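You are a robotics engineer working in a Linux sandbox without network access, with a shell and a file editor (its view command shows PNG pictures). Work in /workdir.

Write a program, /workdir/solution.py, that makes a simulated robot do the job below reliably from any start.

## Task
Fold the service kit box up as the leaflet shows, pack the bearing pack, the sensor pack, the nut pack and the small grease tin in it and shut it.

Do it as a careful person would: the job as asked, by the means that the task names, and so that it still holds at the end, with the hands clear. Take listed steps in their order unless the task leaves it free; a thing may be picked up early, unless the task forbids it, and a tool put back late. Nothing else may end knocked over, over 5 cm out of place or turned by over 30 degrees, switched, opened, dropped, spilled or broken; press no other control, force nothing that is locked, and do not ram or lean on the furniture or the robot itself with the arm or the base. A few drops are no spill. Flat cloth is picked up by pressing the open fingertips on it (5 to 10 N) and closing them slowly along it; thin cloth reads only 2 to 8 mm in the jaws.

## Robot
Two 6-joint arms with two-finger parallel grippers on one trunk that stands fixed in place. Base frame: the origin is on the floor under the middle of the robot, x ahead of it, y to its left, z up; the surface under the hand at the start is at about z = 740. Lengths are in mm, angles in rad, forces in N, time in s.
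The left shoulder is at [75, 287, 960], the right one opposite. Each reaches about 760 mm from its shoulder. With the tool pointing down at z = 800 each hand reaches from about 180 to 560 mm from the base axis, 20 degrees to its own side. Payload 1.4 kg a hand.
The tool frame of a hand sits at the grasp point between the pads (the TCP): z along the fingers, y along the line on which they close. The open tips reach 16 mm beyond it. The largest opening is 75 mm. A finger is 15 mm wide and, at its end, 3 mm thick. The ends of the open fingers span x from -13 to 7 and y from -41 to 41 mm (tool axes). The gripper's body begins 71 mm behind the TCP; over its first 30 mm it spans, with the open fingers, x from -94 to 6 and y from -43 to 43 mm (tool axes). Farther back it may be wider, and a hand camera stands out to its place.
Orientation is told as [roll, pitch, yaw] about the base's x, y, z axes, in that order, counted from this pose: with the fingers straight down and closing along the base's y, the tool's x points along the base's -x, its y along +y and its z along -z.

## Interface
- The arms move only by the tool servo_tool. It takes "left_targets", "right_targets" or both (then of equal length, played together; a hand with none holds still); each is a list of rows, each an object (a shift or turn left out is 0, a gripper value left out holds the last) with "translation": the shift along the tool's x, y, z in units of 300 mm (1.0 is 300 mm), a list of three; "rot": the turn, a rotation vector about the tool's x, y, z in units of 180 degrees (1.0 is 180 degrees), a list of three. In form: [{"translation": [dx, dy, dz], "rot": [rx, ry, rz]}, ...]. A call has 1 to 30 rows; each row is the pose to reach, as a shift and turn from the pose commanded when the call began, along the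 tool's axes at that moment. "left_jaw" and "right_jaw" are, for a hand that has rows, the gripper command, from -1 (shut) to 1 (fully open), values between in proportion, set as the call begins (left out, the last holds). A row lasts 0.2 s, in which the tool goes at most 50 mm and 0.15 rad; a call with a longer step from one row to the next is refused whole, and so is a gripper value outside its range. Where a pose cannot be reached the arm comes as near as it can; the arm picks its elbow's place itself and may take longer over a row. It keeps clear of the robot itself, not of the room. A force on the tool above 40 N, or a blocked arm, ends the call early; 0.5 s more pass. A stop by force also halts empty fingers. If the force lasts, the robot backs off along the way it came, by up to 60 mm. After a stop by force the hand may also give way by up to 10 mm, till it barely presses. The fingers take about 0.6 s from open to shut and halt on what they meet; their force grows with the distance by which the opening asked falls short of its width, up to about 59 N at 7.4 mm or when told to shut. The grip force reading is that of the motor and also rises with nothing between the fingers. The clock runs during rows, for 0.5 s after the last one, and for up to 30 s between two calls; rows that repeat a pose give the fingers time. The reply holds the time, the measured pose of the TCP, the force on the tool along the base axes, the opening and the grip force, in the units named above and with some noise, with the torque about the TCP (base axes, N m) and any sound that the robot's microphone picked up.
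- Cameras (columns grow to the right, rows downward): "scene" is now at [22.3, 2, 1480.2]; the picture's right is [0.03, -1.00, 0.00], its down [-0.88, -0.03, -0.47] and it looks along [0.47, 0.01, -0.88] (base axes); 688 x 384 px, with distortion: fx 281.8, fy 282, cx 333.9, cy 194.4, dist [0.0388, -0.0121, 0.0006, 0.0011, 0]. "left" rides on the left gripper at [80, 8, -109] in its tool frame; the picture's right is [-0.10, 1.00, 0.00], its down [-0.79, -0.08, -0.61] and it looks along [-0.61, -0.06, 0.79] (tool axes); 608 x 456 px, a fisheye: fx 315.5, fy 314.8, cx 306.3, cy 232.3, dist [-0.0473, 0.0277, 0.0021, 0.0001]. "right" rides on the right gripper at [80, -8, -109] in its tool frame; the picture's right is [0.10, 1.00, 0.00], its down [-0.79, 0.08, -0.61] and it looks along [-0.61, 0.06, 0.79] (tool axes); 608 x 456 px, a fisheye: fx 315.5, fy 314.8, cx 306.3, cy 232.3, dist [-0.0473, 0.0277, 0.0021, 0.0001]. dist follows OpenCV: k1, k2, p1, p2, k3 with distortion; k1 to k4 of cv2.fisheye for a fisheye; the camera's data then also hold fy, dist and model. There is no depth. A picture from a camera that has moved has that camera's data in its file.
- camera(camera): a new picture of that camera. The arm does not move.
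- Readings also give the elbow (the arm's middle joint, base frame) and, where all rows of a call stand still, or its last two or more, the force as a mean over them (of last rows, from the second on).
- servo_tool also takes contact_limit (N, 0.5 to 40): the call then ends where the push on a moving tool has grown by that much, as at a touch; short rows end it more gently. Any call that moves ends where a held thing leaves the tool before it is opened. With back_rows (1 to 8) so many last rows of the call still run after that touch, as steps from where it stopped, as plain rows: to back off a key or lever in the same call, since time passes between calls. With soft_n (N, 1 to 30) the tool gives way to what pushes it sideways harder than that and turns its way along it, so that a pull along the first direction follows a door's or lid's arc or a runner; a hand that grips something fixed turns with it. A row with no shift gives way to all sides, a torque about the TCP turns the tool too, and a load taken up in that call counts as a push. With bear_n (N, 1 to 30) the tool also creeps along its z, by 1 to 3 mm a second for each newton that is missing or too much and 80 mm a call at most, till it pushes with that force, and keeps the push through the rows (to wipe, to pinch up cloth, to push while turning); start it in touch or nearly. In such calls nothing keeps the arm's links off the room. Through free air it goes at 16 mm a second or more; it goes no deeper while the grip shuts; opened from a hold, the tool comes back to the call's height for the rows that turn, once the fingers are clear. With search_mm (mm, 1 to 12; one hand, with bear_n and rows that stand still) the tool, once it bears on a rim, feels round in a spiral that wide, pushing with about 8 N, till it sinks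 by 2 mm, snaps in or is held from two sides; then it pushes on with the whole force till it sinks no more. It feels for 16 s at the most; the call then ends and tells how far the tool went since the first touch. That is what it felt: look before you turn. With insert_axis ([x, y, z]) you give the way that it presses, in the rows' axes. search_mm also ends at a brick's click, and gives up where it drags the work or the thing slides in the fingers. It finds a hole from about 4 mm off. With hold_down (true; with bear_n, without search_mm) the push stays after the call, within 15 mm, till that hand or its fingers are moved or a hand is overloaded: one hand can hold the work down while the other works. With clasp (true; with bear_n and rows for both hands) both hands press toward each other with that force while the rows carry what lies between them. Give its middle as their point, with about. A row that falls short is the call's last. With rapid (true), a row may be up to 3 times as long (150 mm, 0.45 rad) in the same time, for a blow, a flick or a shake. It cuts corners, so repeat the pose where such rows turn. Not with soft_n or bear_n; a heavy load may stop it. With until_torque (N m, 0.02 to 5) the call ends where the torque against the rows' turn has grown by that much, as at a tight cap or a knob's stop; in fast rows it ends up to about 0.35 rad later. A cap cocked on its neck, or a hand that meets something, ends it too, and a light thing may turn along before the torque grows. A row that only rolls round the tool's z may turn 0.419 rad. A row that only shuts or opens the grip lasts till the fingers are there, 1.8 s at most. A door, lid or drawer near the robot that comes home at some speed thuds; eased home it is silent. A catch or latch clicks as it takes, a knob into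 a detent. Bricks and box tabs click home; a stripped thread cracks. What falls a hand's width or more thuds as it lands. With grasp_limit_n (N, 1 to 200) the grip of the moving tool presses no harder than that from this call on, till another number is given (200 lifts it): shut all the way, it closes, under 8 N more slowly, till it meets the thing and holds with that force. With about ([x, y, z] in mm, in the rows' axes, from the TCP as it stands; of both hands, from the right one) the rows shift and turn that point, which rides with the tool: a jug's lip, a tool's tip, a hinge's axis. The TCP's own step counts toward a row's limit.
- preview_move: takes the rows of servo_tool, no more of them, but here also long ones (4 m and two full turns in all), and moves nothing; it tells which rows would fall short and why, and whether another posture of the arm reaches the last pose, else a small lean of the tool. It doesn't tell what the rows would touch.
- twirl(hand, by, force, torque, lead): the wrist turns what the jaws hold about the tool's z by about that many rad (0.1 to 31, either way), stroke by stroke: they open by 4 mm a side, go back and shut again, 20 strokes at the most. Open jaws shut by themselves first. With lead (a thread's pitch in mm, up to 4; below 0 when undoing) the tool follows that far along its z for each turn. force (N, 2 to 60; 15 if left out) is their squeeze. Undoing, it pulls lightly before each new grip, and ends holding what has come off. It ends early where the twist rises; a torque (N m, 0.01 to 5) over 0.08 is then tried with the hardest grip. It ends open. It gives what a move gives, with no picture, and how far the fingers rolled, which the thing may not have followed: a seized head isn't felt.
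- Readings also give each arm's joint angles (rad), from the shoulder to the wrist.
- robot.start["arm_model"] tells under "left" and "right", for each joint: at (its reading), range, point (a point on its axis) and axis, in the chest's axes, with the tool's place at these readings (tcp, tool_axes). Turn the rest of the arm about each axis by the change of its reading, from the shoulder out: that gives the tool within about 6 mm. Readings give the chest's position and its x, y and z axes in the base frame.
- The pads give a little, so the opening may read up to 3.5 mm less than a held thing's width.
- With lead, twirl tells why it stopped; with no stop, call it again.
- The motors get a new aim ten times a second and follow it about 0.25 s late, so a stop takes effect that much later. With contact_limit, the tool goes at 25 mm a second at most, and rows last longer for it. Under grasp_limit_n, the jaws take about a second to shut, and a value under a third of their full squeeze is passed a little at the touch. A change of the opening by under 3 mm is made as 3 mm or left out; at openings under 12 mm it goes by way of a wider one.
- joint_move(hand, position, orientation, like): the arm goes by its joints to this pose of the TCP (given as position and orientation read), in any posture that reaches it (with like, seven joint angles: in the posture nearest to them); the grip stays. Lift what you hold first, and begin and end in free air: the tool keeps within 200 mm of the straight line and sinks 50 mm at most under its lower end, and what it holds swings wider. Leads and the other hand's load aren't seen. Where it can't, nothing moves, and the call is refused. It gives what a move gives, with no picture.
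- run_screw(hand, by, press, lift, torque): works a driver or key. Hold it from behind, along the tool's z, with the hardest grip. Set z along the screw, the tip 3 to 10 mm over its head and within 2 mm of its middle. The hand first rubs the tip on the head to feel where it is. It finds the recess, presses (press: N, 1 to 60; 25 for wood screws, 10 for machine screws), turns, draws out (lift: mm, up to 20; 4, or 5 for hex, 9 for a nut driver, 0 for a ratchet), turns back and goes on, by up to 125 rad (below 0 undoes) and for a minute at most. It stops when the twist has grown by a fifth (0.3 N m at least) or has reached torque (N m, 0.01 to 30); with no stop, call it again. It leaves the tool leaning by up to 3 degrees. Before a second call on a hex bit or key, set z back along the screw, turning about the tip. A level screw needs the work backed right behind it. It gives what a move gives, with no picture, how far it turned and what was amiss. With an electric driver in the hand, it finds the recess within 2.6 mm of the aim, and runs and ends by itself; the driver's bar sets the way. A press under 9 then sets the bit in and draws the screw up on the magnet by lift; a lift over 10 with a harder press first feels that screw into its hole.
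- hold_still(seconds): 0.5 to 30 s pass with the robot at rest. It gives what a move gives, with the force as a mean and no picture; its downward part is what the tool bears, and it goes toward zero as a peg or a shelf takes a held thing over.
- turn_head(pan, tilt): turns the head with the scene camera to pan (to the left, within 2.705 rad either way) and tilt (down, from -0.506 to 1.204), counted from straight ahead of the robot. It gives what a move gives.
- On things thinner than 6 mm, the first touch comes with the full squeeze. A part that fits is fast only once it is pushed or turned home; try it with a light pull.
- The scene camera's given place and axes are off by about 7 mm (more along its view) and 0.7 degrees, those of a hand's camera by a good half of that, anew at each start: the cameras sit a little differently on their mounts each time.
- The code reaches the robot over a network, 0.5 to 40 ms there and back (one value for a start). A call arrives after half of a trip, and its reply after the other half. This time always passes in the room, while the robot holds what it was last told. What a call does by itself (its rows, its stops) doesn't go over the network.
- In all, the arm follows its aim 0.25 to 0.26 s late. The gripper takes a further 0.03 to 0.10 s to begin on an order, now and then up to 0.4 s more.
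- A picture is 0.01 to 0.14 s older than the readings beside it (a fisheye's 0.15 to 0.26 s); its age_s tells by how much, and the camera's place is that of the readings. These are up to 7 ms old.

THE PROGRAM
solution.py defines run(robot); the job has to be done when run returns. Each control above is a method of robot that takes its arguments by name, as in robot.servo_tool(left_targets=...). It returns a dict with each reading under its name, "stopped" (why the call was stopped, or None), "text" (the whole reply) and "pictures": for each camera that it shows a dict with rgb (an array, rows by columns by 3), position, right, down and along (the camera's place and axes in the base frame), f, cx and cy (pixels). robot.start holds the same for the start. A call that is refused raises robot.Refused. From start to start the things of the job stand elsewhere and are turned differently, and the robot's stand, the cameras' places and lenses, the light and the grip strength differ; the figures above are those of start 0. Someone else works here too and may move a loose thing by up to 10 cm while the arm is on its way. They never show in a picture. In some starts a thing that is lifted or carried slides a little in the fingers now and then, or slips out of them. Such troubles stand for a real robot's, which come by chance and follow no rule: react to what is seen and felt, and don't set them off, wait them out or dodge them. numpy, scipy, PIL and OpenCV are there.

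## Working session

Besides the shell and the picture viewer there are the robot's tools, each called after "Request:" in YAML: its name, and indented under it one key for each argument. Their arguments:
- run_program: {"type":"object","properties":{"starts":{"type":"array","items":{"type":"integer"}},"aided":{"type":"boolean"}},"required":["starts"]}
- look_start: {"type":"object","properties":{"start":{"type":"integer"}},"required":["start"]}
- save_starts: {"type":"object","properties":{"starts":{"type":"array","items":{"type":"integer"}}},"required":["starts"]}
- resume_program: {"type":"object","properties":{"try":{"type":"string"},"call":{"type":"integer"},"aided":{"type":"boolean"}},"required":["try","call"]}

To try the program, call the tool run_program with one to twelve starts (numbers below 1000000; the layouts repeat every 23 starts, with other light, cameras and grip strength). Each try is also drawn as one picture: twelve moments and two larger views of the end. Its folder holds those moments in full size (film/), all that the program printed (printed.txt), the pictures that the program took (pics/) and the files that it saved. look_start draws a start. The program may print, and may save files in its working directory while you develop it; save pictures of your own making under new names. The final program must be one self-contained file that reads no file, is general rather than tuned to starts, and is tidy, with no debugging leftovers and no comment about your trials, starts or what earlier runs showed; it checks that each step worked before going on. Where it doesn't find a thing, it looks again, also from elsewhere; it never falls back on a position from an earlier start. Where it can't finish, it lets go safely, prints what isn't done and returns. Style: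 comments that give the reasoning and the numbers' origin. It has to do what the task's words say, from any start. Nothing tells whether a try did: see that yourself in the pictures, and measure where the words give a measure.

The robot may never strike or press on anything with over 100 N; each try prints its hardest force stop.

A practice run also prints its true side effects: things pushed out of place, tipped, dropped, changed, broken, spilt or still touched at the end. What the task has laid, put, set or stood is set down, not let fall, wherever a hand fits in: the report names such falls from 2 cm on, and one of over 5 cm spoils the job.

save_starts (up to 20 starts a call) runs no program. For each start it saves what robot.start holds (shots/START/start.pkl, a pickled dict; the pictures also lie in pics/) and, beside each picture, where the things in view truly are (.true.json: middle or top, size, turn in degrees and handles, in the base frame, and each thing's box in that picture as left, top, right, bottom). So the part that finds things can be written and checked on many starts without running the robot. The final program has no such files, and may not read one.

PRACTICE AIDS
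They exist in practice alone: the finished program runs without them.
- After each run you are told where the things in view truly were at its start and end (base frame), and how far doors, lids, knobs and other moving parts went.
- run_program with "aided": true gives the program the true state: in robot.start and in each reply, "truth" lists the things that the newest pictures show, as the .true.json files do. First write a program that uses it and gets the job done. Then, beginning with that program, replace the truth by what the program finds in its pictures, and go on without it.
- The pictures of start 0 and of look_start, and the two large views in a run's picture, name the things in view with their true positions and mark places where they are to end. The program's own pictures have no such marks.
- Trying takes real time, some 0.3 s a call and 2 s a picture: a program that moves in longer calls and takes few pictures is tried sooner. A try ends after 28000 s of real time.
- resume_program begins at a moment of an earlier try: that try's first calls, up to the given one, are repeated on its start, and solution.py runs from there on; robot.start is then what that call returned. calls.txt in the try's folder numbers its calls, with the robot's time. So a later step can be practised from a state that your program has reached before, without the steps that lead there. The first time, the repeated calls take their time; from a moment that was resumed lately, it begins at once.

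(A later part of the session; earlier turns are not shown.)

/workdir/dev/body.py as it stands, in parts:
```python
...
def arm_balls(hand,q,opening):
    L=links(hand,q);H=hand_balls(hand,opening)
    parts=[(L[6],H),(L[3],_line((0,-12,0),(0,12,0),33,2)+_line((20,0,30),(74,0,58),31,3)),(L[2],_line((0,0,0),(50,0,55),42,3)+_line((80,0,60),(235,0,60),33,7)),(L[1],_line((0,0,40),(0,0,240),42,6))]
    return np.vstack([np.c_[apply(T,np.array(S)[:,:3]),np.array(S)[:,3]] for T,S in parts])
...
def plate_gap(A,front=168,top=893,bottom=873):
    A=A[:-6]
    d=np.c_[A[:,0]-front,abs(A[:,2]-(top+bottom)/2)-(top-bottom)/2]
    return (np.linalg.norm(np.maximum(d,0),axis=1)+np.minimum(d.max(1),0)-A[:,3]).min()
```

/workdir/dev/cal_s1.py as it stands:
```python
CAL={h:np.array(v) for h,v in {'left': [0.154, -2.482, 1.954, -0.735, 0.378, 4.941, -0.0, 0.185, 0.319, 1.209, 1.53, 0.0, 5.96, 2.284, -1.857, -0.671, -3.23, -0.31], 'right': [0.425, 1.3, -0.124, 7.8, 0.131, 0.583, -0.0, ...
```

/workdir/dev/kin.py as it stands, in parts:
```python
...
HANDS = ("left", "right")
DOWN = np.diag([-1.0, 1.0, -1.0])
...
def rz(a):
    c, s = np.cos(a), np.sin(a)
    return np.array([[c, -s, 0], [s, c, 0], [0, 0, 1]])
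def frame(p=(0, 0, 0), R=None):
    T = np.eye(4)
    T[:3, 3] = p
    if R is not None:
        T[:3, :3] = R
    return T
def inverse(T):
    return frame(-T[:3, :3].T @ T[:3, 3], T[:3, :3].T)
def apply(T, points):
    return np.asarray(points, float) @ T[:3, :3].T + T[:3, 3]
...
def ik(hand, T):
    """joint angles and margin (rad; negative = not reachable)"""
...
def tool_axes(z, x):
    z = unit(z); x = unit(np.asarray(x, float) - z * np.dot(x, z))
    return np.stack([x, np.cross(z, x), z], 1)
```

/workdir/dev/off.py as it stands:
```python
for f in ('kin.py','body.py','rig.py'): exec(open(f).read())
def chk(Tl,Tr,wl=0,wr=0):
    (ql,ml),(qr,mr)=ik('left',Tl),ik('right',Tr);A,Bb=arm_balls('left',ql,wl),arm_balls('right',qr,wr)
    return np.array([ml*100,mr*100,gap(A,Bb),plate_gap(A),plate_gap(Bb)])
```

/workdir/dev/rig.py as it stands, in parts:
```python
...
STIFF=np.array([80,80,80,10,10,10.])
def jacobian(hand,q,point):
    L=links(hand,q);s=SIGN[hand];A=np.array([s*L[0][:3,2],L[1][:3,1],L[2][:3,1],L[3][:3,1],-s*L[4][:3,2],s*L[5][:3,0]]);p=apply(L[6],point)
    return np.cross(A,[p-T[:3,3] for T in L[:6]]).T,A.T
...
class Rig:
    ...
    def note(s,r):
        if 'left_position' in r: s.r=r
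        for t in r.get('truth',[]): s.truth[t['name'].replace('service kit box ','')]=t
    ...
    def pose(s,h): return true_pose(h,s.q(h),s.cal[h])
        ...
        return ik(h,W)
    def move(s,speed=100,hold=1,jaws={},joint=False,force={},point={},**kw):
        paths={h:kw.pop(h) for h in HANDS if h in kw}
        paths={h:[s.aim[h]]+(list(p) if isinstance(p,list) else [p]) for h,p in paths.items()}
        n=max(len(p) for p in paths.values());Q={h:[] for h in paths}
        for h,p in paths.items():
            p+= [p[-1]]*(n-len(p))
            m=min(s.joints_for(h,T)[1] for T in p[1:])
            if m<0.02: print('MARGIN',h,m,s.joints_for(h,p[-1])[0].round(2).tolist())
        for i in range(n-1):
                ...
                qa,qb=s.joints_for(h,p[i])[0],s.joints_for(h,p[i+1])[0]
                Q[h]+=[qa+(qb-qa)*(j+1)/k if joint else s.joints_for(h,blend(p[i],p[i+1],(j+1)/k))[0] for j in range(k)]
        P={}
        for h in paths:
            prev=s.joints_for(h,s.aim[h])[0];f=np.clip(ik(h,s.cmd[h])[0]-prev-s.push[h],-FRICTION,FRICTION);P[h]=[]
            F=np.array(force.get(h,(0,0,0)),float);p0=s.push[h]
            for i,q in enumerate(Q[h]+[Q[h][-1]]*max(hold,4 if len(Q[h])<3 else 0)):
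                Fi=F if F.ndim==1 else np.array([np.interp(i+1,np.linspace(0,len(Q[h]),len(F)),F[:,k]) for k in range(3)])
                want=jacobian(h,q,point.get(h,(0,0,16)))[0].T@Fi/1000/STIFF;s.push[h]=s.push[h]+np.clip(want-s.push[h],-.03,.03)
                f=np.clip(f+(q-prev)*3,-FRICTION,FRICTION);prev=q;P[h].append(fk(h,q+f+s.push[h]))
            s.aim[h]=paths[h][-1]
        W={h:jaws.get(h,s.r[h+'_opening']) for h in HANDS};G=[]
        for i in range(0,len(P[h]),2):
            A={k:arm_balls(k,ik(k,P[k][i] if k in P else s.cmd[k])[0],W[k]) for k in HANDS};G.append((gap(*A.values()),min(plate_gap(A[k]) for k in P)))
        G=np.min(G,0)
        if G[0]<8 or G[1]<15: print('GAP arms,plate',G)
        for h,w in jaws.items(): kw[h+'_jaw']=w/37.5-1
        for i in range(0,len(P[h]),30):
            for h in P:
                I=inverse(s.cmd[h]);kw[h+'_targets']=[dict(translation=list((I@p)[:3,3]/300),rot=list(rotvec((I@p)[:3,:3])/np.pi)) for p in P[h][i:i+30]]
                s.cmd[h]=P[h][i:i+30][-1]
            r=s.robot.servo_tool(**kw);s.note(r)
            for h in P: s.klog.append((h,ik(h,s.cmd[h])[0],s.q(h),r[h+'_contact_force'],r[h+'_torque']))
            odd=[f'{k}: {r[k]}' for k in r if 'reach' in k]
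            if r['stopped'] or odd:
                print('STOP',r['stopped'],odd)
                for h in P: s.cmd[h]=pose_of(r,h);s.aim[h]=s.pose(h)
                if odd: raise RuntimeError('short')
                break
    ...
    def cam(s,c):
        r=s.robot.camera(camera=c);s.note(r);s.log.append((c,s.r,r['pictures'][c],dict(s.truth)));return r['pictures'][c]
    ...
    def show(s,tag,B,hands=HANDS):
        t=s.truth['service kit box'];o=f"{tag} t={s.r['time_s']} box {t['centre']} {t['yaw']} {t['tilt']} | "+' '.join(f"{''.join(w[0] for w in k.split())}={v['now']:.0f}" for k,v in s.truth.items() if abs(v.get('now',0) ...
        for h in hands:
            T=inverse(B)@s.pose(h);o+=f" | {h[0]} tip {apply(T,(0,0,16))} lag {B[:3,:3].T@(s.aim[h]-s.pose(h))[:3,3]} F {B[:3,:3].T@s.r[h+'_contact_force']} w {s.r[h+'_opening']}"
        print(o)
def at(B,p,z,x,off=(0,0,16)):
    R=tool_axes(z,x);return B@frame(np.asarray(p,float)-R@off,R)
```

Request:
run_program:
  starts: [1]
  aided: true

```text
start 1: the program ran to its end; ended at 114 s after 48 calls; force stops 0; side effects: kit box is still touched; picture: runs/015_start1/film.png
truly, at the start (base frame, mm): service kit box middle [389.0, 69.0, 741.0], turned -3.0 degrees; bearing pack middle [422.0, -259.0, 749.0], turned 171.0 degrees; service kit box inside top [389.0, 71.0, 743.0], turned -3.0 degrees; sensor pack middle [522.0, -142.0, 749.0], turned 13.0 degrees; nut pack middle [259.0, -225.0, 749.0], turned 166.0 degrees; small grease tin middle [281.0, -153.0, 749.0], turned -7.0 degrees; service kit box left side middle [272.0, 75.0, 741.0], turned to 0.0 degrees (shut 90.0, open 0.0); service kit box left front ear middle [267.0, -28.0, 741.0], turned to -0.0 degrees (shut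 90.0, open 0.0); service kit box left back ear middle [277.0, 176.0, 741.0], turned to 0.0 degrees (shut 90.0, open 0.0); service kit box front wall middle [384.0, -33.0, 741.0], turned to -0.0 degrees (shut 90.0, open 0.0); service kit box wall top middle [383.0, -62.0, 741.0], turned to -0.0 degrees (shut 90.0, open 0.0); service kit box back wall middle [394.0, 171.0, 741.0], turned to -0.0 degrees (shut 90.0, open 0.0); service kit box inner wall middle [382.0, -90.0, 741.0], turned to -0.0 degrees (shut 90.0, open 0.0); service kit box left lid wing middle [292.0, 276.0, 741.0], turned to 0.0 degrees (shut 90.0, open 0.0); service kit box right side middle [506.0, 64.0, 741.0], turned to 0.0 degrees (shut 90.0, open 0.0); service kit box right front ear middle [501.0, -39.0, 741.0], turned to -0.0 degrees (shut 90.0, open 0.0)
truly, at the end (base frame, mm): service kit box middle [383.0, 72.0, 741.0], turned 1.0 degrees; bearing pack middle [422.0, -259.0, 749.0], turned 171.0 degrees; service kit box inside top [383.0, 73.0, 743.0], turned 1.0 degrees; sensor pack middle [522.0, -142.0, 749.0], turned 13.0 degrees; nut pack middle [259.0, -225.0, 749.0], turned 166.0 degrees; small grease tin middle [281.0, -153.0, 749.0], turned -7.0 degrees; service kit box front wall middle [385.0, -31.0, 742.0], turned to 0.0 degrees (shut 90.0, open 0.0); service kit box right side middle [500.0, 74.0, 741.0], turned to 0.0 degrees (shut 90.0, open 0.0); service kit box wall top middle [386.0, -59.0, 742.0], turned to -0.0 degrees (shut 90.0, open 0.0); service kit box right back ear middle [499.0, 175.0, 742.0], turned to 0.0 degrees (shut 90.0, open 0.0); service kit box inner wall middle [386.0, -88.0, 742.0], turned to -0.0 degrees (shut 90.0, open 0.0); service kit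 box left front ear middle [268.0, -33.0, 742.0], turned to 0.0 degrees (shut 90.0, open 0.0); service kit box back wall middle [382.0, 174.0, 741.0], turned to -0.0 degrees (shut 90.0, open 0.0); service kit box right front ear middle [502.0, -29.0, 742.0], turned to 0.0 degrees (shut 90.0, open 0.0); service kit box left side middle [266.0, 70.0, 742.0], turned to 0.0 degrees (shut 90.0, open 0.0); service kit box right lid wing middle [486.0, 276.0, 742.0], turned to 0.0 degrees (shut 90.0, open 0.0)
truly, parts that move: service kit box left side turns from 90 (shut) to 0 (open) degrees: 0 at the start, 0 to 0 on the way, 0 at the end; service kit box left front ear turns from 90 (shut) to 0 (open) degrees: -0 at the start, -0 to -0 on the way, 0 at the end; service kit box left back ear turns from 90 (shut) to 0 (open) degrees: 0 at the start, 0 to 0 on the way, 0 at the end; service kit box front wall turns from 90 (shut) to 0 (open) degrees: -0 at the start, -0 to -0 on the way, 0 at the end; service kit box wall top turns from 90 (shut) to 0 (open) degrees: -0 at the start, -0 to -0 on the way, -0 at the end; service kit box back wall turns from 90 (shut) to 0 (open) degrees: -0 at the start, -0 to -0 on the way, -0 at the end; service kit box inner wall turns from 90 (shut) to 0 (open) degrees: -0 at the start, -0 to -0 on the way, -0 at the end; service kit box left lid wing turns from 90 (shut) to 0 (open) degrees: 0 at the start, 0 to 0 on the way, 0 at the end
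0.2] [-0.08, -0.11, 0.02]
lift side 0.0 box [387.0, 70.0, 741.0] [96.  49.6 11.3] F [ 2.2  0.1 -0.4] [0.03, -0.04, 0.02]
down side 0.0 box [387.0, 70.0, 741.0] [146.6  46.3   0.1] F [0.9 1.  4.4] [-0.01, -0.18, 0.01]
push4 side 0.0 box [387.0, 70.0, 741.0] [137.   44.8  -0.1] F [ 2.9 -0.1  0.6] [-0.05, -0.05, 0.0]
lift side 0.0 box [387.0, 70.0, 741.0] [101.7  48.9  11.6] F [ 0.3  0.1 -0.5] [0.02, -0.03, 0.01]
down side 0.0 box [387.0, 70.0, 741.0] [146.7  46.2   0. ] F [0.6 0.2 3.6] [-0.02, -0.16, 0.05]
push6 side 0.0 box [387.0, 70.0, 741.0] [136.5  43.4  -0.2] F [ 6.1 -0.9  1.7] [0.01, -0.14, -0.02]
lift side 10.6 box [384.0, 71.0, 742.0] [131.1  48.6  10.5] F [ 6.3 -0.1 -3. ] [-0.06, -0.09, 0.06]
down side -0.0 box [384.0, 71.0, 741.0] [146.6  48.2   0.4] F [ 1.8 -0.4  3.6] [-0.01, -0.12, 0.06]
push5 side 0.0 box [384.0, 71.0, 741.0] [132.6  45.2  -0.1] F [ 2.5 -0.3  1.3] [-0.02, -0.22, 0.01]
lift side 0.0 box [384.0, 71.0, 741.0] [95.6 48.8 10.9] F [ 2.1 -0.3  0.5] [0.03, -0.02, 0.05]
ease side 0.0 box [384.0, 71.0, 741.0] [127.3  45.5  19.7] F [ 1.6 -0.7 -0.2] [0.02, 0.01, 0.01]
off side 0.0 box [384.0, 71.0, 741.0] [149.6  44.9  23.3] F [-4.4  1.   0.3] [-0.02, 0.01, 0.01]
push5 side 0.0 box [384.0, 71.0, 741.0] [131.9  45.3  -0.3] F [2.9 1.1 1.1] [-0.03, -0.14, 0.05]
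lift side 0.0 box [383.0, 72.0, 741.0] [79.4 50.5 21.1] F [ 0.7 -0.9 -0.6] [0.0, 0.02, 0.03]
off side 0.0 box [383.0, 72.0, 741.0] [149.8  44.6  49. ] F [-1.1  0.5 -1.3] [0.0, 0.0, 0.0]
off side 0.0 box [383.0, 72.0, 741.0] [148.3  45.7   0.9] F [-0.1 -0.9  0.4] [-0.01, 0.01, 0.01]
arc30 side 1.4 box [383.0, 72.0, 741.0] [123.7  46.2  19.4] F [ 0.5 -0.2 -0.8] [0.02, -0.01, -0.01]
rel side -0.0 box [383.0, 72.0, 741.0] [136.   45.7   3.4] F [-1.5  0.5  0.3] [0.0, 0.0, 0.0]
arc60 side 1.4 box [383.0, 72.0, 741.0] [111.9  44.9  34.2] F [ 1.7 -0.7  0.5] [0.01, -0.01, -0.02]
rel side -0.0 box [383.0, 72.0, 741.0] [135.2  44.8   3.6] F [-1.9 -0.2 -0.3] [-0.01, 0.01, 0.02]
arc90 side -0.0 box [383.0, 72.0, 741.0] [92.2 44.9 39.3] F [ 2.1 -0.3 -0.3] [0.02, 0.04, -0.01]
rel side -0.0 box [383.0, 72.0, 741.0] [135.4  44.8   3.5] F [-1.6  0.1  0.5] [0.0, 0.06, -0.02]
arc120 side -0.0 box [383.0, 72.0, 741.0] [68.4 45.4 34.5] F [ 0.8 -0.6 -0.3] [0.0, 0.01, -0.02]
rel side -0.0 box [383.0, 72.0, 741.0] [136.2  46.7   3.4] F [-1.2 -0.4  0.3] [-0.05, 0.0, -0.02]
wait t=92.8 box [383.0, 72.0, 741.0] 1.0 0 | 
wait t=103.3 box [383.0, 72.0, 741.0] 1.0 0 | 
wait t=113.8 box [383.0, 72.0, 741.0] 1.0 0 |
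```

```bash
cd /workdir/dev; python - <<'E'
s=open('rig.py').read()
s=s.replace("def move(s,speed=100,hold=1,jaws={},joint=False,force={},point={},**kw):","def move(s,speed=100,hold=1,jaws={},joint=False,force={},point={},torque={},**kw):")
s=s.replace("want=jacobian(h,q,point.get(h,(0,0,16)))[0].T@Fi/1000/STIFF;","Jv,Jw=jacobian(h,q,point.get(h,(0,0,16)));want=(Jv.T@Fi/1000+Jw.T@np.array(torque.get(h,(0,0,0)),float))/STIFF;")
open('rig.py','w').write(s)
E
cat > exp.py <<'E'
def run(robot):
    g=Rig(robot,CAL)
    try: run2(g,robot)
    finally: pickle.dump(g.klog,open('k.pkl','wb'))
def run2(g,robot):
    B=frame((389,69,740),rz(np.radians(-2.7)));V=lambda *v:B[:3,:3]@v
    ang=lambda:g.truth['right side']['now']
    xl=(0,-1,0);Y=0
    def P(x,z,b,w): b=np.radians(b);return at(B,(x,Y,z),(np.sin(b),0,-np.cos(b)),xl,(0,w/2,16))
    def sh(t):
        T=inverse(B)@g.pose('left');w=g.r['left_opening'];print(t,'side',ang(),g.truth['service kit box']['centre'],'in',apply(T,(0,w/2,16)),'out',apply(T,(0,-w/2,16)),'b',round(np.degrees(np.arcsin(T[0,2])),1),'w',w,g.r['left_gripper_force'],'F',B[:3,:3].T@g.r['left_contact_force'],g.r['left_torque'])
    def mv(x,z,b,w,F=0,sp=30,M=0,**k): g.move(left=P(x,z,b,w),speed=sp,force=dict(left=(0,0,-F)),point=dict(left=(0,w/2,16)),torque=dict(left=V(0,-M,0)),**k)
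    g.move(left=P(78,50,-3,72),right=frame((300,-300,950),DOWN),joint=True,speed=150,jaws=dict(left=72))
    mv(78,8,-3,72,sp=60);g.cam('left');sh('above')
    mv(78,3,-3,72,2);sh('touch')
    mv(78,3,-3.5,72,18);sh('press')
    mv(78,3,-3.5,64,18,jaws=dict(left=0),grasp_limit_n=10,hold=8);sh('pinch')
    for b in (0,5,10,15,20,25,30,35,40):
        mv(78,3,b,g.r['left_opening'],18,60,M=.1);sh(f'b{b}')
        if g.r['left_opening']<40: break
    g.cam('left')
    mv(78,3,b,60,10,jaws=dict(left=75));sh('open')
    g.move(left=P(78,60,0,72));g.cam('left');sh('up')
    for i in range(2): g.note(robot.hold_still(seconds=10));g.cam('left');g.show('wait',B,[])
E
cat kin.py body.py rig.py cal_s1.py exp.py > ../solution.py
```

```text
(no output)
```

Request:
run_program:
  starts: [1]
  aided: true

```text
start 1: the program ran to its end; ended at 45 s after 19 calls; force stops 0; side effects: none; picture: runs/016_start1/film.png
truly, at the start (base frame, mm): service kit box middle [389.0, 69.0, 741.0], turned -3.0 degrees; bearing pack middle [422.0, -259.0, 749.0], turned 171.0 degrees; service kit box inside top [389.0, 71.0, 743.0], turned -3.0 degrees; sensor pack middle [522.0, -142.0, 749.0], turned 13.0 degrees; nut pack middle [259.0, -225.0, 749.0], turned 166.0 degrees; small grease tin middle [281.0, -153.0, 749.0], turned -7.0 degrees; service kit box left side middle [272.0, 75.0, 741.0], turned to 0.0 degrees (shut 90.0, open 0.0); service kit box left front ear middle [267.0, -28.0, 741.0], turned to -0.0 degrees (shut 90.0, open 0.0); service kit box left back ear middle [277.0, 176.0, 741.0], turned to 0.0 degrees (shut 90.0, open 0.0); service kit box front wall middle [384.0, -33.0, 741.0], turned to -0.0 degrees (shut 90.0, open 0.0);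 service kit box wall top middle [383.0, -62.0, 741.0], turned to -0.0 degrees (shut 90.0, open 0.0); service kit box back wall middle [394.0, 171.0, 741.0], turned to -0.0 degrees (shut 90.0, open 0.0); service kit box inner wall middle [382.0, -90.0, 741.0], turned to -0.0 degrees (shut 90.0, open 0.0); service kit box left lid wing middle [292.0, 276.0, 741.0], turned to 0.0 degrees (shut 90.0, open 0.0); service kit box right side middle [506.0, 64.0, 741.0], turned to 0.0 degrees (shut 90.0, open 0.0); service kit box right front ear middle [501.0, -39.0, 741.0], turned to -0.0 degrees (shut 90.0, open 0.0)
truly, at the end (base frame, mm): service kit box middle [388.0, 70.0, 742.0], turned -3.0 degrees; bearing pack middle [422.0, -259.0, 749.0], turned 171.0 degrees; service kit box inside top [389.0, 71.0, 743.0], turned -3.0 degrees; sensor pack middle [522.0, -142.0, 749.0], turned 13.0 degrees; nut pack middle [259.0, -225.0, 749.0], turned 166.0 degrees; small grease tin middle [281.0, -153.0, 749.0], turned -7.0 degrees; service kit box right side middle [505.0, 64.0, 744.0], turned to 4.8 degrees (shut 90.0, open 0.0); service kit box right front ear middle [500.0, -38.0, 744.0], turned to 0.0 degrees (shut 90.0, open 0.0); service kit box right back ear middle [510.0, 166.0, 744.0], turned to 0.0 degrees (shut 90.0, open 0.0); service kit box front wall middle [384.0, -33.0, 742.0], turned to 0.0 degrees (shut 90.0, open 0.0); service kit box back wall middle [393.0, 172.0, 742.0], turned to -0.0 degrees (shut 90.0, open 0.0); service kit box wall top middle [382.0, -61.0, 742.0], turned to 0.0 degrees (shut 90.0, open 0.0); service kit box inner wall middle [381.0, -90.0, 742.0], turned to 0.0 degrees (shut 90.0, open 0.0); leaflet middle [710.0, 128.0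, 873.0], turned -97.0 degrees; service kit box right lid wing middle [505.0, 267.0, 742.0], turned to 0.0 degrees (shut 90.0, open 0.0); service kit box lid middle [398.0, 269.0, 741.0], turned to 0.0 degrees (shut 90.0, open 0.0)
truly, parts that move: service kit box left side turns from 90 (shut) to 0 (open) degrees: 0 at the start, 0 to 0 on the way, 0 at the end; service kit box left front ear turns from 90 (shut) to 0 (open) degrees: -0 at the start, -0 to -0 on the way, -0 at the end; service kit box left back ear turns from 90 (shut) to 0 (open) degrees: 0 at the start, 0 to 0 on the way, 0 at the end; service kit box front wall turns from 90 (shut) to 0 (open) degrees: -0 at the start, -0 to -0 on the way, 0 at the end; service kit box wall top turns from 90 (shut) to 0 (open) degrees: -0 at the start, -0 to -0 on the way, 0 at the end; service kit box back wall turns from 90 (shut) to 0 (open) degrees: -0 at the start, -0 to -0 on the way, -0 at the end; service kit box inner wall turns from 90 (shut) to 0 (open) degrees: -0 at the start, -0 to -0 on the way, 0 at the end; service kit box left lid wing turns from 90 (shut) to 0 (open) degrees: 0 at the start, 0 to 0 on the way, 0 at the end
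above side 0.0 [389.0, 69.0, 741.0] in [77.8 -0.1  5.7] out [149.7   0.2   1.7] b -3.2 w 72.0 0.1 F [0.  0.  0.5] [0.01, 0.02, 0.0]
touch side 0.0 [389.0, 69.0, 741.0] in [78.5  0.4  3.6] out [150.2   0.7  -0.1] b -3.0 w 71.8 0.1 F [-0.7 -0.   4.6] [-0.02, -0.14, 0.06]
press side 0.0 [389.0, 69.0, 741.0] in [78.4  2.1  0.7] out [149.8   1.8  -3.4] b -3.2 w 71.5 0.0 F [-4.2  1.  18.5] [-0.13, -0.55, 0.05]
pinch side -0.0 [389.0, 69.0, 741.0] in [82.2  0.5 -0.1] out [142.7   0.3  -2.7] b -2.5 w 60.5 7.8 F [-0.8  1.1 17.2] [-0.02, 0.3, 0.0]
b0 side 4.4 [389.0, 69.0, 741.0] in [81.   0.4  0.2] out [141.5   0.    1.4] b 1.2 w 60.5 6.6 F [ 1.2 -0.7 16.6] [0.01, 0.58, -0.03]
b5 side 9.7 [389.0, 69.0, 741.0] in [81.7  0.7  0.6] out [139.6   0.4   6.8] b 6.1 w 58.2 12.5 F [ 2.3  0.4 15.8] [-0.01, 0.57, 0.0]
b10 side 15.6 [389.0, 69.0, 741.0] in [80.5  1.2  0.6] out [137.3   1.   11.5] b 10.9 w 57.9 10.5 F [ 2.  -0.5 15.2] [0.02, 0.55, -0.1]
b15 side 21.2 [389.0, 69.0, 741.0] in [79.1  1.4  0.7] out [134.4   1.1  16. ] b 15.5 w 57.4 8.7 F [ 1.6 -0.  16.4] [0.1, 0.51, 0.01]
b20 side 4.8 [389.0, 69.0, 741.0] in [83.1  4.4  0.9] out [90.7  4.2  3.2] b 16.6 w 8.0 0.0 F [-4.8 -0.2 16.6] [-0.01, 0.06, 0.03]
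open side 4.8 [389.0, 69.0, 741.0] in [82.3  1.9  2.2] out [151.6   2.4  29.9] b 21.8 w 74.6 0.1 F [1.9 0.6 8.5] [0.01, 0.21, 0.0]
up side 4.8 [388.0, 70.0, 742.0] in [75.2  1.6 59.2] out [150.2   1.3  58.9] b -0.2 w 75.0 0.0 F [-1.7  0.7 -0.6] [0.02, 0.0, 0.04]
wait t=34.4 box [388.0, 70.0, 742.0] -3.0 0 | rs=5
wait t=44.9 box [388.0, 70.0, 742.0] -3.0 0 | rs=5
```

```bash
cd /workdir/dev; cat > exp.py <<'E'
def run(robot):
    g=Rig(robot,CAL)
    try: run2(g,robot)
    finally: pickle.dump(g.klog,open('k.pkl','wb'))
def run2(g,robot):
    B=frame((389,69,740),rz(np.radians(-2.7)));V=lambda *v:B[:3,:3]@v
    ang=lambda:g.truth['right side']['now']
    xl=(0,-1,0);Y=0
    def P(x,z,b,w): b=np.radians(b);return at(B,(x,Y,z),(np.sin(b),0,-np.cos(b)),xl,(0,w/2,16))
    def sh(t):
        T=inverse(B)@g.pose('left');w=g.r['left_opening'];print(t,'side',ang(),g.truth['service kit box']['centre'],'in',apply(T,(0,w/2,16))[::2],'b',round(np.degrees(np.arcsin(T[0,2])),1),'w',w,g.r['left_gripper_force'],'F',(B[:3,:3].T@g.r['left_contact_force'])[::2],g.r['left_torque'][1])
    def mv(x,z,b,w,F=0,sp=30,M=0,H=0,**k): g.move(left=P(x,z,b,w),speed=sp,force=dict(left=V(-H,0,-F)),point=dict(left=(0,w/2,16)),torque=dict(left=V(0,-M,0)),**k)
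    g.move(left=P(78,50,-3,72),right=frame((300,-300,950),DOWN),joint=True,speed=150,jaws=dict(left=72))
    mv(76,8,-3,72,sp=60);g.cam('left')
    mv(76,3,-3,72,2)
    mv(76,3,-3.5,72,24)
    mv(76,3,-3.5,66,24,jaws=dict(left=0),grasp_limit_n=15,hold=8);sh('pinch')
    for b in (5,15,25,35,45):
        mv(76,3,b,g.r['left_opening'],24,70,M=.1,H=2);sh(f'b{b}')
        if g.r['left_opening']<40: break
    mv(76,3,b,66,12,jaws=dict(left=72));sh('open')
    mv(76,3,0,72,12,100);sh('back')
    mv(76,3,0,58,20,jaws=dict(left=0),grasp_limit_n=12,hold=8);sh('pinch')
    for b in (5,10,15):
        mv(76,3,b,g.r['left_opening'],20,70,M=.1);sh(f'b{b}')
    for b in (20,25,30):
        mv(76,3,b,g.r['left_opening'],15,70,M=.1);sh(f'b{b}')
        mv(76,3,b,30,10,jaws=dict(left=45));sh('open')
        mv(76,3,b,20,15,jaws=dict(left=0),hold=8);sh('shut')
    mv(76,3,b,30,10,jaws=dict(left=45));sh('open')
    g.move(left=P(60,70,0,45));g.cam('left');sh('up')
    for i in range(2): g.note(robot.hold_still(seconds=10));g.show('wait',B,[])
E
cat kin.py body.py rig.py cal_s1.py exp.py > ../solution.py
```

```text
(no output)
```

Request:
run_program:
  starts: [1]
  aided: true

```text
start 1: the program crashed; ended at 45 s after 26 calls; force stops 0; side effects: kit box is still touched; picture: runs/017_start1/film.png
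truly, at the start (base frame, mm): service kit box middle [389.0, 69.0, 741.0], turned -3.0 degrees; bearing pack middle [422.0, -259.0, 749.0], turned 171.0 degrees; service kit box inside top [389.0, 71.0, 743.0], turned -3.0 degrees; sensor pack middle [522.0, -142.0, 749.0], turned 13.0 degrees; nut pack middle [259.0, -225.0, 749.0], turned 166.0 degrees; small grease tin middle [281.0, -153.0, 749.0], turned -7.0 degrees; service kit box left side middle [272.0, 75.0, 741.0], turned to 0.0 degrees (shut 90.0, open 0.0); service kit box left front ear middle [267.0, -28.0, 741.0], turned to -0.0 degrees (shut 90.0, open 0.0); service kit box left back ear middle [277.0, 176.0, 741.0], turned to 0.0 degrees (shut 90.0, open 0.0); service kit box front wall middle [384.0, -33.0, 741.0], turned to -0.0 degrees (shut 90.0, open 0.0); service kit box wall top middle [383.0, -62.0, 741.0], turned to -0.0 degrees (shut 90.0, open 0.0); service kit box back wall middle [394.0, 171.0, 741.0], turned to -0.0 degrees (shut 90.0, open 0.0); service kit box inner wall middle [382.0, -90.0, 741.0], turned to -0.0 degrees (shut 90.0, open 0.0); service kit box left lid wing middle [292.0, 276.0, 741.0], turned to 0.0 degrees (shut 90.0, open 0.0); service kit box right side middle [506.0, 64.0, 741.0], turned to 0.0 degrees (shut 90.0, open 0.0); service kit box right front ear middle [501.0, -39.0, 741.0], turned to -0.0 degrees (shut 90.0, open 0.0)
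truly, at the end (base frame, mm): service kit box middle [386.0, 70.0, 741.0], turned -3.0 degrees; bearing pack middle [422.0, -259.0, 749.0], turned 171.0 degrees; service kit box inside top [386.0, 72.0, 743.0], turned -3.0 degrees; sensor pack middle [522.0, -142.0, 749.0], turned 13.0 degrees; nut pack middle [259.0, -225.0, 749.0], turned 166.0 degrees; small grease tin middle [281.0, -153.0, 749.0], turned -7.0 degrees; service kit box right side middle [503.0, 65.0, 744.0], turned to 5.8 degrees (shut 90.0, open 0.0); service kit box right back ear middle [507.0, 166.0, 744.0], turned to 0.0 degrees (shut 90.0, open 0.0); service kit box right front ear middle [498.0, -38.0, 744.0], turned to 0.0 degrees (shut 90.0, open 0.0); service kit box back wall middle [391.0, 172.0, 741.0], turned to 0.0 degrees (shut 90.0, open 0.0); service kit box front wall middle [382.0, -32.0, 742.0], turned to 0.0 degrees (shut 90.0, open 0.0); service kit box wall top middle [380.0, -61.0, 742.0], turned to -0.0 degrees (shut 90.0, open 0.0); service kit box inner wall middle [379.0, -89.0, 742.0], turned to -0.0 degrees (shut 90.0, open 0.0); service kit box right lid wing middle [502.0, 267.0, 742.0], turned to 0.0 degrees (shut 90.0, open 0.0); service kit box left side middle [269.0, 75.0, 742.0], turned to 0.0 degrees (shut 90.0, open 0.0); service kit box lid middle [395.0, 269.0, 742.0], turned to -0.0 degrees (shut 90.0, open 0.0)
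truly, parts that move: service kit box left side turns from 90 (shut) to 0 (open) degrees: 0 at the start, 0 to 0 on the way, 0 at the end; service kit box left front ear turns from 90 (shut) to 0 (open) degrees: -0 at the start, -0 to -0 on the way, -0 at the end; service kit box left back ear turns from 90 (shut) to 0 (open) degrees: 0 at the start, 0 to 0 on the way, 0 at the end; service kit box front wall turns from 90 (shut) to 0 (open) degrees: -0 at the start, -0 to -0 on the way, 0 at the end; service kit box wall top turns from 90 (shut) to 0 (open) degrees: -0 at the start, -0 to -0 on the way, -0 at the end; service kit box back wall turns from 90 (shut) to 0 (open) degrees: -0 at the start, -0 to -0 on the way, 0 at the end; service kit box inner wall turns from 90 (shut) to 0 (open) degrees: -0 at the start, -0 to -0 on the way, -0 at the end; service kit box left lid wing turns from 90 (shut) to 0 (open) degrees: 0 at the start, 0 to 0 on the way, 0 at the end
89.0, 69.0, 741.0] in [79.5 -1.1] b -2.2 w 63.4 16.7 F [ 1.6 23.9] 0.77
b5 side 11.1 [389.0, 69.0, 741.0] in [73.  -1.7] b 5.1 w 63.0 13.8 F [ 1.4 21.4] 0.72
b15 side 5.4 [388.0, 70.0, 741.0] in [74. -2.] b 13.7 w 46.2 0.1 F [ 2.1 22.8] 0.48
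b25 side 5.4 [388.0, 70.0, 741.0] in [73.7 -1.9] b 20.9 w 1.0 0.1 F [ 0.2 22.2] -0.12
open side 5.4 [388.0, 70.0, 741.0] in [77.2  1.5] b 25.2 w 72.0 0.0 F [-1.4 11.5] 0.28
back side 5.4 [388.0, 70.0, 741.0] in [82.8  1.2] b 1.1 w 72.3 0.0 F [ 3.  11.6] 0.49
pinch side 5.3 [388.0, 70.0, 741.0] in [81.3 -0. ] b 1.3 w 58.7 9.6 F [ 1.5 19. ] 0.5
b5 side 11.1 [388.0, 70.0, 741.0] in [80.4  0.3] b 6.1 w 58.6 8.0 F [ 0.3 18.9] 0.54
b10 side 16.3 [388.0, 70.0, 741.0] in [80.4  0.4] b 11.1 w 55.7 9.2 F [ 1.5 17. ] 0.51
b15 side 5.8 [386.0, 70.0, 741.0] in [82.7  0.4] b 15.4 w 41.0 0.0 F [-0.  16.8] 0.15
b20 side 5.8 [387.0, 70.0, 741.0] in [84.1  1.4] b 19.5 w 13.8 0.0 F [-0.2 12.6] 0.02
open side 5.8 [387.0, 70.0, 741.0] in [82.8  2.4] b 22.7 w 44.3 0.0 F [1.5 8.7] 0.11
shut side 5.8 [387.0, 70.0, 741.0] in [84.1  1.1] b 19.7 w 0.0 46.3 F [-0.  12.9] -0.08
b25 side 5.8 [387.0, 70.0, 741.0] in [82.4  0.7] b 26.1 w 0.0 45.6 F [ 3.1 12.7] -0.1
open side 5.8 [387.0, 70.0, 741.0] in [82.5  2.3] b 27.5 w 45.0 0.0 F [1.5 9. ] 0.0
shut side 5.8 [387.0, 70.0, 741.0] in [84.4  1.4] b 24.9 w 0.0 0.0 F [ 2.1 10.5] -0.08
b30 side 5.8 [387.0, 70.0, 741.0] in [82.2  0.6] b 30.9 w 0.0 0.1 F [ 3.  11.3] -0.11
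open side 5.8 [386.0, 70.0, 741.0] in [80.3  2.5] b 31.9 w 44.5 0.0 F [1.8 7.1] -0.06
shut side 5.8 [386.0, 70.0, 741.0] in [81.3  1.3] b 29.4 w 0.0 0.1 F [ 1.6 11.8] -0.11
open side 5.8 [386.0, 70.0, 741.0] in [81.7  2.6] b 32.0 w 45.0 0.0 F [2.1 7.5] 0.01
Traceback (most recent call last):
  File "solution.py", line 184, in run
    try: run2(g,robot)
         ~~~~^^^^^^^^^
  File "solution.py", line 212, in run2
    g.move(left=P(60,70,0,45));g.cam('left');sh('up')
    ~~~~~~^^^^^^^^^^^^^^^^^^^^
  File "solution.py", line 161, in move
    r=s.robot.servo_tool(**kw);s.note(r)
Refused: row 1 steps farther than a row can; nothing moved
```

```bash
cd /workdir/dev; python - <<'E'
s=open('rig.py').read()
s=s.replace("s.push[h]=s.push[h]+np.clip(want-s.push[h],-.03,.03)","e=want-s.push[h];s.push[h]=s.push[h]+e*min(1,.03/(abs(e).max()+1e-9))")
s=s.replace("        W={h:jaws.get","""        for h in P:
            if np.linalg.norm((s.cmd[h]-P[h][0])[:3,3])>48: print('BIG first row',np.linalg.norm((s.cmd[h]-P[h][0])[:3,3]))
        W={h:jaws.get""")
open('rig.py','w').write(s)
E
cat > exp.py <<'E'
def run(robot):
    g=Rig(robot,CAL)
    try: run2(g,robot)
    finally: pickle.dump(g.klog,open('k.pkl','wb'))
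def run2(g,robot):
    B=frame((389,69,740),rz(np.radians(-2.7)));V=lambda *v:B[:3,:3]@v
    ang=lambda:g.truth['right side']['now']
    xl=(0,-1,0);Y=0
    def P(x,z,b,w): b=np.radians(b);return at(B,(x,Y,z),(np.sin(b),0,-np.cos(b)),xl,(0,w/2,16))
    def sh(t):
        T=inverse(B)@g.pose('left');w=g.r['left_opening'];F=g.r['left_contact_force'];M=np.array(g.r['left_torque'])-np.cross(g.pose('left')[:3,:3]@(0,w/2+2.7,16),F)/1000
        print(t,'side',ang(),'in',apply(T,(0,w/2,16))[::2],'b',round(np.degrees(np.arcsin(T[0,2])),1),'w',w,g.r['left_gripper_force'],'F',(B[:3,:3].T@F)[::2],'M %.2f'%M[1])
    def mv(x,z,b,w,F=0,sp=30,M=0,H=0,**k): g.move(left=P(x,z,b,w),speed=sp,force=dict(left=V(-H,0,-F)),point=dict(left=(0,w/2,16)),torque=dict(left=V(0,-M,0)),**k)
    g.move(left=P(78,50,-3,72),right=frame((300,-300,950),DOWN),joint=True,speed=150,jaws=dict(left=72))
    mv(76,8,-3,72,sp=60);g.cam('left')
    mv(76,3,-3,72,2)
    mv(76,3,-3.5,72,16)
    mv(76,3,-3.5,66,16,jaws=dict(left=0),grasp_limit_n=8,hold=8);sh('pinch')
    for b in (5,10,12,13,14,15,16,17,18,19,20,22,24,27,30,35,40,45):
        mv(76,3,b,g.r['left_opening'],16,70,M=.1);sh(f'b{b}')
        if b in(10,14,17,20): g.cam('left')
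        if g.r['left_opening']<40: break
    g.cam('left')
E
cat kin.py body.py rig.py cal_s1.py exp.py > ../solution.py
```

```text
(no output)
```

Request:
run_program:
  starts: [1]
  aided: true

```text
start 1: the program ran to its end; ended at 22 s after 15 calls; force stops 0; side effects: kit box is still touched; picture: runs/018_start1/film.png
truly, at the start (base frame, mm): service kit box middle [389.0, 69.0, 741.0], turned -3.0 degrees; bearing pack middle [422.0, -259.0, 749.0], turned 171.0 degrees; service kit box inside top [389.0, 71.0, 743.0], turned -3.0 degrees; sensor pack middle [522.0, -142.0, 749.0], turned 13.0 degrees; nut pack middle [259.0, -225.0, 749.0], turned 166.0 degrees; small grease tin middle [281.0, -153.0, 749.0], turned -7.0 degrees; service kit box left side middle [272.0, 75.0, 741.0], turned to 0.0 degrees (shut 90.0, open 0.0); service kit box left front ear middle [267.0, -28.0, 741.0], turned to -0.0 degrees (shut 90.0, open 0.0); service kit box left back ear middle [277.0, 176.0, 741.0], turned to 0.0 degrees (shut 90.0, open 0.0); service kit box front wall middle [384.0, -33.0, 741.0], turned to -0.0 degrees (shut 90.0, open 0.0); service kit box wall top middle [383.0, -62.0, 741.0], turned to -0.0 degrees (shut 90.0, open 0.0); service kit box back wall middle [394.0, 171.0, 741.0], turned to -0.0 degrees (shut 90.0, open 0.0); service kit box inner wall middle [382.0, -90.0, 741.0], turned to -0.0 degrees (shut 90.0, open 0.0); service kit box left lid wing middle [292.0, 276.0, 741.0], turned to 0.0 degrees (shut 90.0, open 0.0); service kit box right side middle [506.0, 64.0, 741.0], turned to 0.0 degrees (shut 90.0, open 0.0); service kit box right front ear middle [501.0, -39.0, 741.0], turned to -0.0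 degrees (shut 90.0, open 0.0)
truly, at the end (base frame, mm): service kit box middle [388.0, 69.0, 741.0], turned -3.0 degrees; bearing pack middle [422.0, -259.0, 749.0], turned 171.0 degrees; service kit box inside top [388.0, 71.0, 743.0], turned -3.0 degrees; sensor pack middle [522.0, -142.0, 749.0], turned 13.0 degrees; nut pack middle [259.0, -225.0, 749.0], turned 166.0 degrees; small grease tin middle [281.0, -153.0, 749.0], turned -7.0 degrees; service kit box right side middle [505.0, 64.0, 744.0], turned to 4.7 degrees (shut 90.0, open 0.0); service kit box right back ear middle [510.0, 166.0, 744.0], turned to 0.0 degrees (shut 90.0, open 0.0); service kit box right front ear middle [500.0, -38.0, 744.0], turned to 0.0 degrees (shut 90.0, open 0.0); service kit box front wall middle [383.0, -33.0, 742.0], turned to 0.3 degrees (shut 90.0, open 0.0); service kit box back wall middle [393.0, 172.0, 741.0], turned to 0.0 degrees (shut 90.0, open 0.0); service kit box wall top middle [382.0, -62.0, 742.0], turned to -0.0 degrees (shut 90.0, open 0.0); service kit box inner wall middle [381.0, -90.0, 742.0], turned to -0.0 degrees (shut 90.0, open 0.0); service kit box left side middle [271.0, 75.0, 742.0], turned to 0.0 degrees (shut 90.0, open 0.0); service kit box right lid wing middle [504.0, 267.0, 742.0], turned to 0.0 degrees (shut 90.0, open 0.0); service kit box lid middle [398.0, 269.0, 742.0], turned to -0.0 degrees (shut 90.0, open 0.0)
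truly, parts that move: service kit box left side turns from 90 (shut) to 0 (open) degrees: 0 at the start, 0 to 0 on the way, 0 at the end; service kit box left front ear turns from 90 (shut) to 0 (open) degrees: -0 at the start, -0 to -0 on the way, -0 at the end; service kit box left back ear turns from 90 (shut) to 0 (open) degrees: 0 at the start, 0 to 0 on the way, 0 at the end; service kit box front wall turns from 90 (shut) to 0 (open) degrees: -0 at the start, -0 to 0.4 on the way, 0.3 at the end; service kit box wall top turns from 90 (shut) to 0 (open) degrees: -0 at the start, -0 to -0 on the way, -0 at the end; service kit box back wall turns from 90 (shut) to 0 (open) degrees: -0 at the start, -0 to -0 on the way, 0 at the end; service kit box inner wall turns from 90 (shut) to 0 (open) degrees: -0 at the start, -0 to -0 on the way, -0 at the end; service kit box left lid wing turns from 90 (shut) to 0 (open) degrees: 0 at the start, 0 to 0 on the way, 0 at the end
pinch side 0.0 in [82.1  0.4] b -2.3 w 61.0 10.7 F [ 0.2 14.8] M -0.03
b5 side 10.9 in [79.8  1.1] b 6.3 w 60.6 8.3 F [ 1.1 14.6] M 0.08
b10 side 17.1 in [79.   1.1] b 11.3 w 60.2 5.9 F [ 1.4 14.8] M 0.15
b12 side 18.9 in [78.   1.1] b 12.7 w 60.0 5.2 F [ 1.8 13.1] M 0.17
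b13 side 19.8 in [78.1  1.1] b 13.6 w 59.8 4.9 F [ 2.5 15. ] M 0.16
b14 side 4.7 in [81.   1.3] b 13.6 w 40.3 0.1 F [ 0.3 15.9] M 0.02
b15 side 4.7 in [82.7  1. ] b 12.9 w 0.0 10.9 F [-2.8 14.3] M -0.05
```

```bash
cd /workdir/dev; cat > t.py <<'E'
exec(open('off.py').read())
B=frame((389,69,740),rz(np.radians(-2.7)))
for h in HANDS:
 for xs in(1,-1):
  for Y in(-40,0,40):
   o=[]
   for b in(-3,25,45):
    b=np.radians(b);R=tool_axes((-np.sin(b),0,-np.cos(b)),(0,xs,0));T=at(B,(-78,Y,3),R[:,2],R[:,0],(0,36*np.sign(R[0,1]),16))
    q,m=ik(h,T);o+=[m*100,plate_gap(arm_balls(h,q,72))]
   print(h,xs,Y,np.array(o))
E
python t.py
```

```text
left 1 -40 [ 98.4  49.4  39.8  84.5 -16.6 115.4]
left 1 0 [ 99.5  50.8  46.2  86.3  -5.2 117.1]
left 1 40 [ 85.3  52.2  51.1  88.1   2.  118.9]
left -1 -40 [-28.5  52.4  -7.1  87.2   3.1 116.8]
left -1 0 [-18.1  53.8   1.9  89.    7.9 118.4]
left -1 40 [ -5.7  55.3  11.7  90.8  11.3 119.9]
right 1 -40 [-52.3  49.4 -28.7  84.5  -7.4 115.4]
right 1 0 [-57.8  50.8 -34.9  86.3 -15.5 117.1]
right 1 40 [-62.3  52.2 -40.4  88.1 -37.8  70. ]
right -1 -40 [ 80.5  52.4  26.5  87.2 -37.3  68.4]
right -1 0 [ 63.8  53.8   1.6  89.  -52.3  60.8]
right -1 40 [ 26.9  55.3 -31.3  54.9 -82.7  54.2]
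```

```bash
cd /workdir/dev; cat > exp.py <<'E'
def run(robot):
    g=Rig(robot,CAL)
    try: run2(g,robot)
    finally: pickle.dump(g.klog,open('k.pkl','wb'))
def run2(g,robot):
    B=frame((389,69,740),rz(np.radians(-2.7+180)));V=lambda *v:B[:3,:3]@v
    ang=lambda:g.truth['left side']['now']
    xl=(0,-1,0);Y=-30
    def P(x,z,b,w): b=np.radians(b);return at(B,(x,Y,z),(np.sin(b),0,-np.cos(b)),xl,(0,w/2,16))
    def sh(t):
        T=inverse(B)@g.pose('left');w=g.r['left_opening'];F=g.r['left_contact_force'];M=np.array(g.r['left_torque'])-np.cross(g.pose('left')[:3,:3]@(0,w/2+2.7,16),F)/1000
        print(t,'side',ang(),'in',apply(T,(0,w/2,16))[::2],'b',round(np.degrees(np.arcsin(T[0,2])),1),'w',w,g.r['left_gripper_force'],'F',(B[:3,:3].T@F)[::2],'M %.2f'%-M[1])
    def mv(x,z,b,w,F=0,sp=30,M=0,H=0,**k): g.move(left=P(x,z,b,w),speed=sp,force=dict(left=V(-H,0,-F)),point=dict(left=(0,w/2,16)),torque=dict(left=V(0,-M,0)),**k)
    g.move(left=P(78,50,-3,72),right=frame((300,-300,950),DOWN),joint=True,speed=150,jaws=dict(left=72))
    mv(78,8,-3,72,sp=60);g.cam('left')
    mv(78,3,-3,72,2)
    mv(78,3,-3.5,72,20)
    mv(78,3,-3.5,66,20,jaws=dict(left=0),grasp_limit_n=14,hold=8);sh('pinch')
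    for b in (5,10,13,16,19,22,25,28,31,35,40,45):
        mv(78,3,b,g.r['left_opening'],20,70,M=.1,jaws=dict(left=0) if b>=16 else {});sh(f'b{b}')
        if g.r['left_opening']<40: break
    g.cam('left')
E
cat kin.py body.py rig.py cal_s1.py exp.py > ../solution.py
```

```text
(no output)
```

Request:
run_program:
  starts: [1]
  aided: true

```text
start 1: the program ran to its end; ended at 20 s after 12 calls; force stops 0; side effects: kit box is still touched; picture: runs/019_start1/film.png
truly, at the start (base frame, mm): service kit box middle [389.0, 69.0, 741.0], turned -3.0 degrees; bearing pack middle [422.0, -259.0, 749.0], turned 171.0 degrees; service kit box inside top [389.0, 71.0, 743.0], turned -3.0 degrees; sensor pack middle [522.0, -142.0, 749.0], turned 13.0 degrees; nut pack middle [259.0, -225.0, 749.0], turned 166.0 degrees; small grease tin middle [281.0, -153.0, 749.0], turned -7.0 degrees; service kit box left side middle [272.0, 75.0, 741.0], turned to 0.0 degrees (shut 90.0, open 0.0); service kit box left front ear middle [267.0, -28.0, 741.0], turned to -0.0 degrees (shut 90.0, open 0.0); service kit box left back ear middle [277.0, 176.0, 741.0], turned to 0.0 degrees (shut 90.0, open 0.0); service kit box front wall middle [384.0, -33.0, 741.0], turned to -0.0 degrees (shut 90.0, open 0.0); service kit box wall top middle [383.0, -62.0, 741.0], turned to -0.0 degrees (shut 90.0, open 0.0); service kit box back wall middle [394.0, 171.0, 741.0], turned to -0.0 degrees (shut 90.0, open 0.0); service kit box inner wall middle [382.0, -90.0, 741.0], turned to -0.0 degrees (shut 90.0, open 0.0); service kit box left lid wing middle [292.0, 276.0, 741.0], turned to 0.0 degrees (shut 90.0, open 0.0); service kit box right side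 middle [506.0, 64.0, 741.0], turned to 0.0 degrees (shut 90.0, open 0.0); service kit box right front ear middle [501.0, -39.0, 741.0], turned to -0.0 degrees (shut 90.0, open 0.0)
truly, at the end (base frame, mm): service kit box middle [390.0, 69.0, 741.0], turned -3.0 degrees; bearing pack middle [422.0, -259.0, 749.0], turned 171.0 degrees; service kit box inside top [390.0, 71.0, 743.0], turned -3.0 degrees; sensor pack middle [522.0, -142.0, 749.0], turned 13.0 degrees; nut pack middle [259.0, -225.0, 749.0], turned 166.0 degrees; small grease tin middle [281.0, -153.0, 749.0], turned -7.0 degrees; service kit box left side middle [273.0, 74.0, 744.0], turned to 5.4 degrees (shut 90.0, open 0.0); service kit box left back ear middle [278.0, 176.0, 744.0], turned to 0.0 degrees (shut 90.0, open 0.0); service kit box back wall middle [394.0, 171.0, 742.0], turned to 0.0 degrees (shut 90.0, open 0.0); service kit box left front ear middle [268.0, -28.0, 744.0], turned to 0.0 degrees (shut 90.0, open 0.0); service kit box front wall middle [385.0, -33.0, 742.0], turned to 0.0 degrees (shut 90.0, open 0.0); service kit box left lid wing middle [293.0, 276.0, 742.0], turned to 0.0 degrees (shut 90.0, open 0.0); service kit box wall top middle [383.0, -62.0, 742.0], turned to -0.0 degrees (shut 90.0, open 0.0); service kit box lid middle [399.0, 268.0, 742.0], turned to -0.0 degrees (shut 90.0, open 0.0); service kit box inner wall middle [382.0, -91.0, 742.0], turned to -0.0 degrees (shut 90.0, open 0.0); service kit box right side middle [507.0, 63.0, 742.0], turned to -0.0 degrees (shut 90.0, open 0.0)
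truly, parts that move: service kit box left side turns from 90 (shut) to 0 (open) degrees: 0 at the start, 0 to 19.3 on the way, 5.4 at the end; service kit box left front ear turns from 90 (shut) to 0 (open) degrees: -0 at the start, -0 to -0 on the way, 0 at the end; service kit box left back ear turns from 90 (shut) to 0 (open) degrees: 0 at the start, 0 to 0 on the way, 0 at the end; service kit box front wall turns from 90 (shut) to 0 (open) degrees: -0 at the start, -0 to -0 on the way, 0 at the end; service kit box wall top turns from 90 (shut) to 0 (open) degrees: -0 at the start, -0 to -0 on the way, -0 at the end; service kit box back wall turns from 90 (shut) to 0 (open) degrees: -0 at the start, -0 to 0.1 on the way, 0 at the end; service kit box inner wall turns from 90 (shut) to 0 (open) degrees: -0 at the start, -0 to -0 on the way, -0 at the end; service kit box left lid wing turns from 90 (shut) to 0 (open) degrees: 0 at the start, 0 to 0 on the way, 0 at the end
pinch side 0.1 in [83.9  2. ] b -2.5 w 58.7 15.3 F [ 0.6 19.6] M 0.02
b5 side 10.0 in [83.   2.2] b 5.6 w 58.2 13.0 F [ 1.2 20.7] M 0.08
b10 side 15.8 in [82.4  2.3] b 10.4 w 57.9 11.3 F [ 2.6 20.4] M 0.16
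b13 side 19.3 in [82.   2.3] b 13.4 w 57.8 9.8 F [ 1.4 20.1] M 0.20
b16 side 5.4 in [86.1  2.5] b 17.2 w 47.2 0.1 F [-0.2 21.5] M -0.02
b19 side 5.4 in [87.4  2.3] b 19.0 w 19.5 0.1 F [ 0.2 18.3] M 0.01
```

```bash
cd /workdir/dev; python - <<'E'
s=open('exp.py').read()
i=s.index("    mv(78,8,-3,72")
s=s[:i]+'''    mv(74,8,-3,74,sp=60,jaws=dict(left=74));g.cam('left')
    mv(74,3,-3,74,2)
    mv(74,3,-3.5,74,20)
    w=62;x=78
    mv(x,3,-3.5,w,20,jaws=dict(left=w));sh('pinch')
    for b in (5,10,15,20,25,30,35,40,45):
        if g.r['left_gripper_force']<12: w-=3.1;x+=1.5
        mv(x,3,b,g.r['left_opening'],20,70,M=.1,jaws=dict(left=w));sh(f'b{b} {w:.0f}')
        if g.r['left_gripper_force']<2: break
    mv(x,3,b,66,12,jaws=dict(left=72));sh('open')
    g.cam('left')
'''
open('exp.py','w').write(s)
E
cat kin.py body.py rig.py cal_s1.py exp.py > ../solution.py
```

```text
(no output)
```

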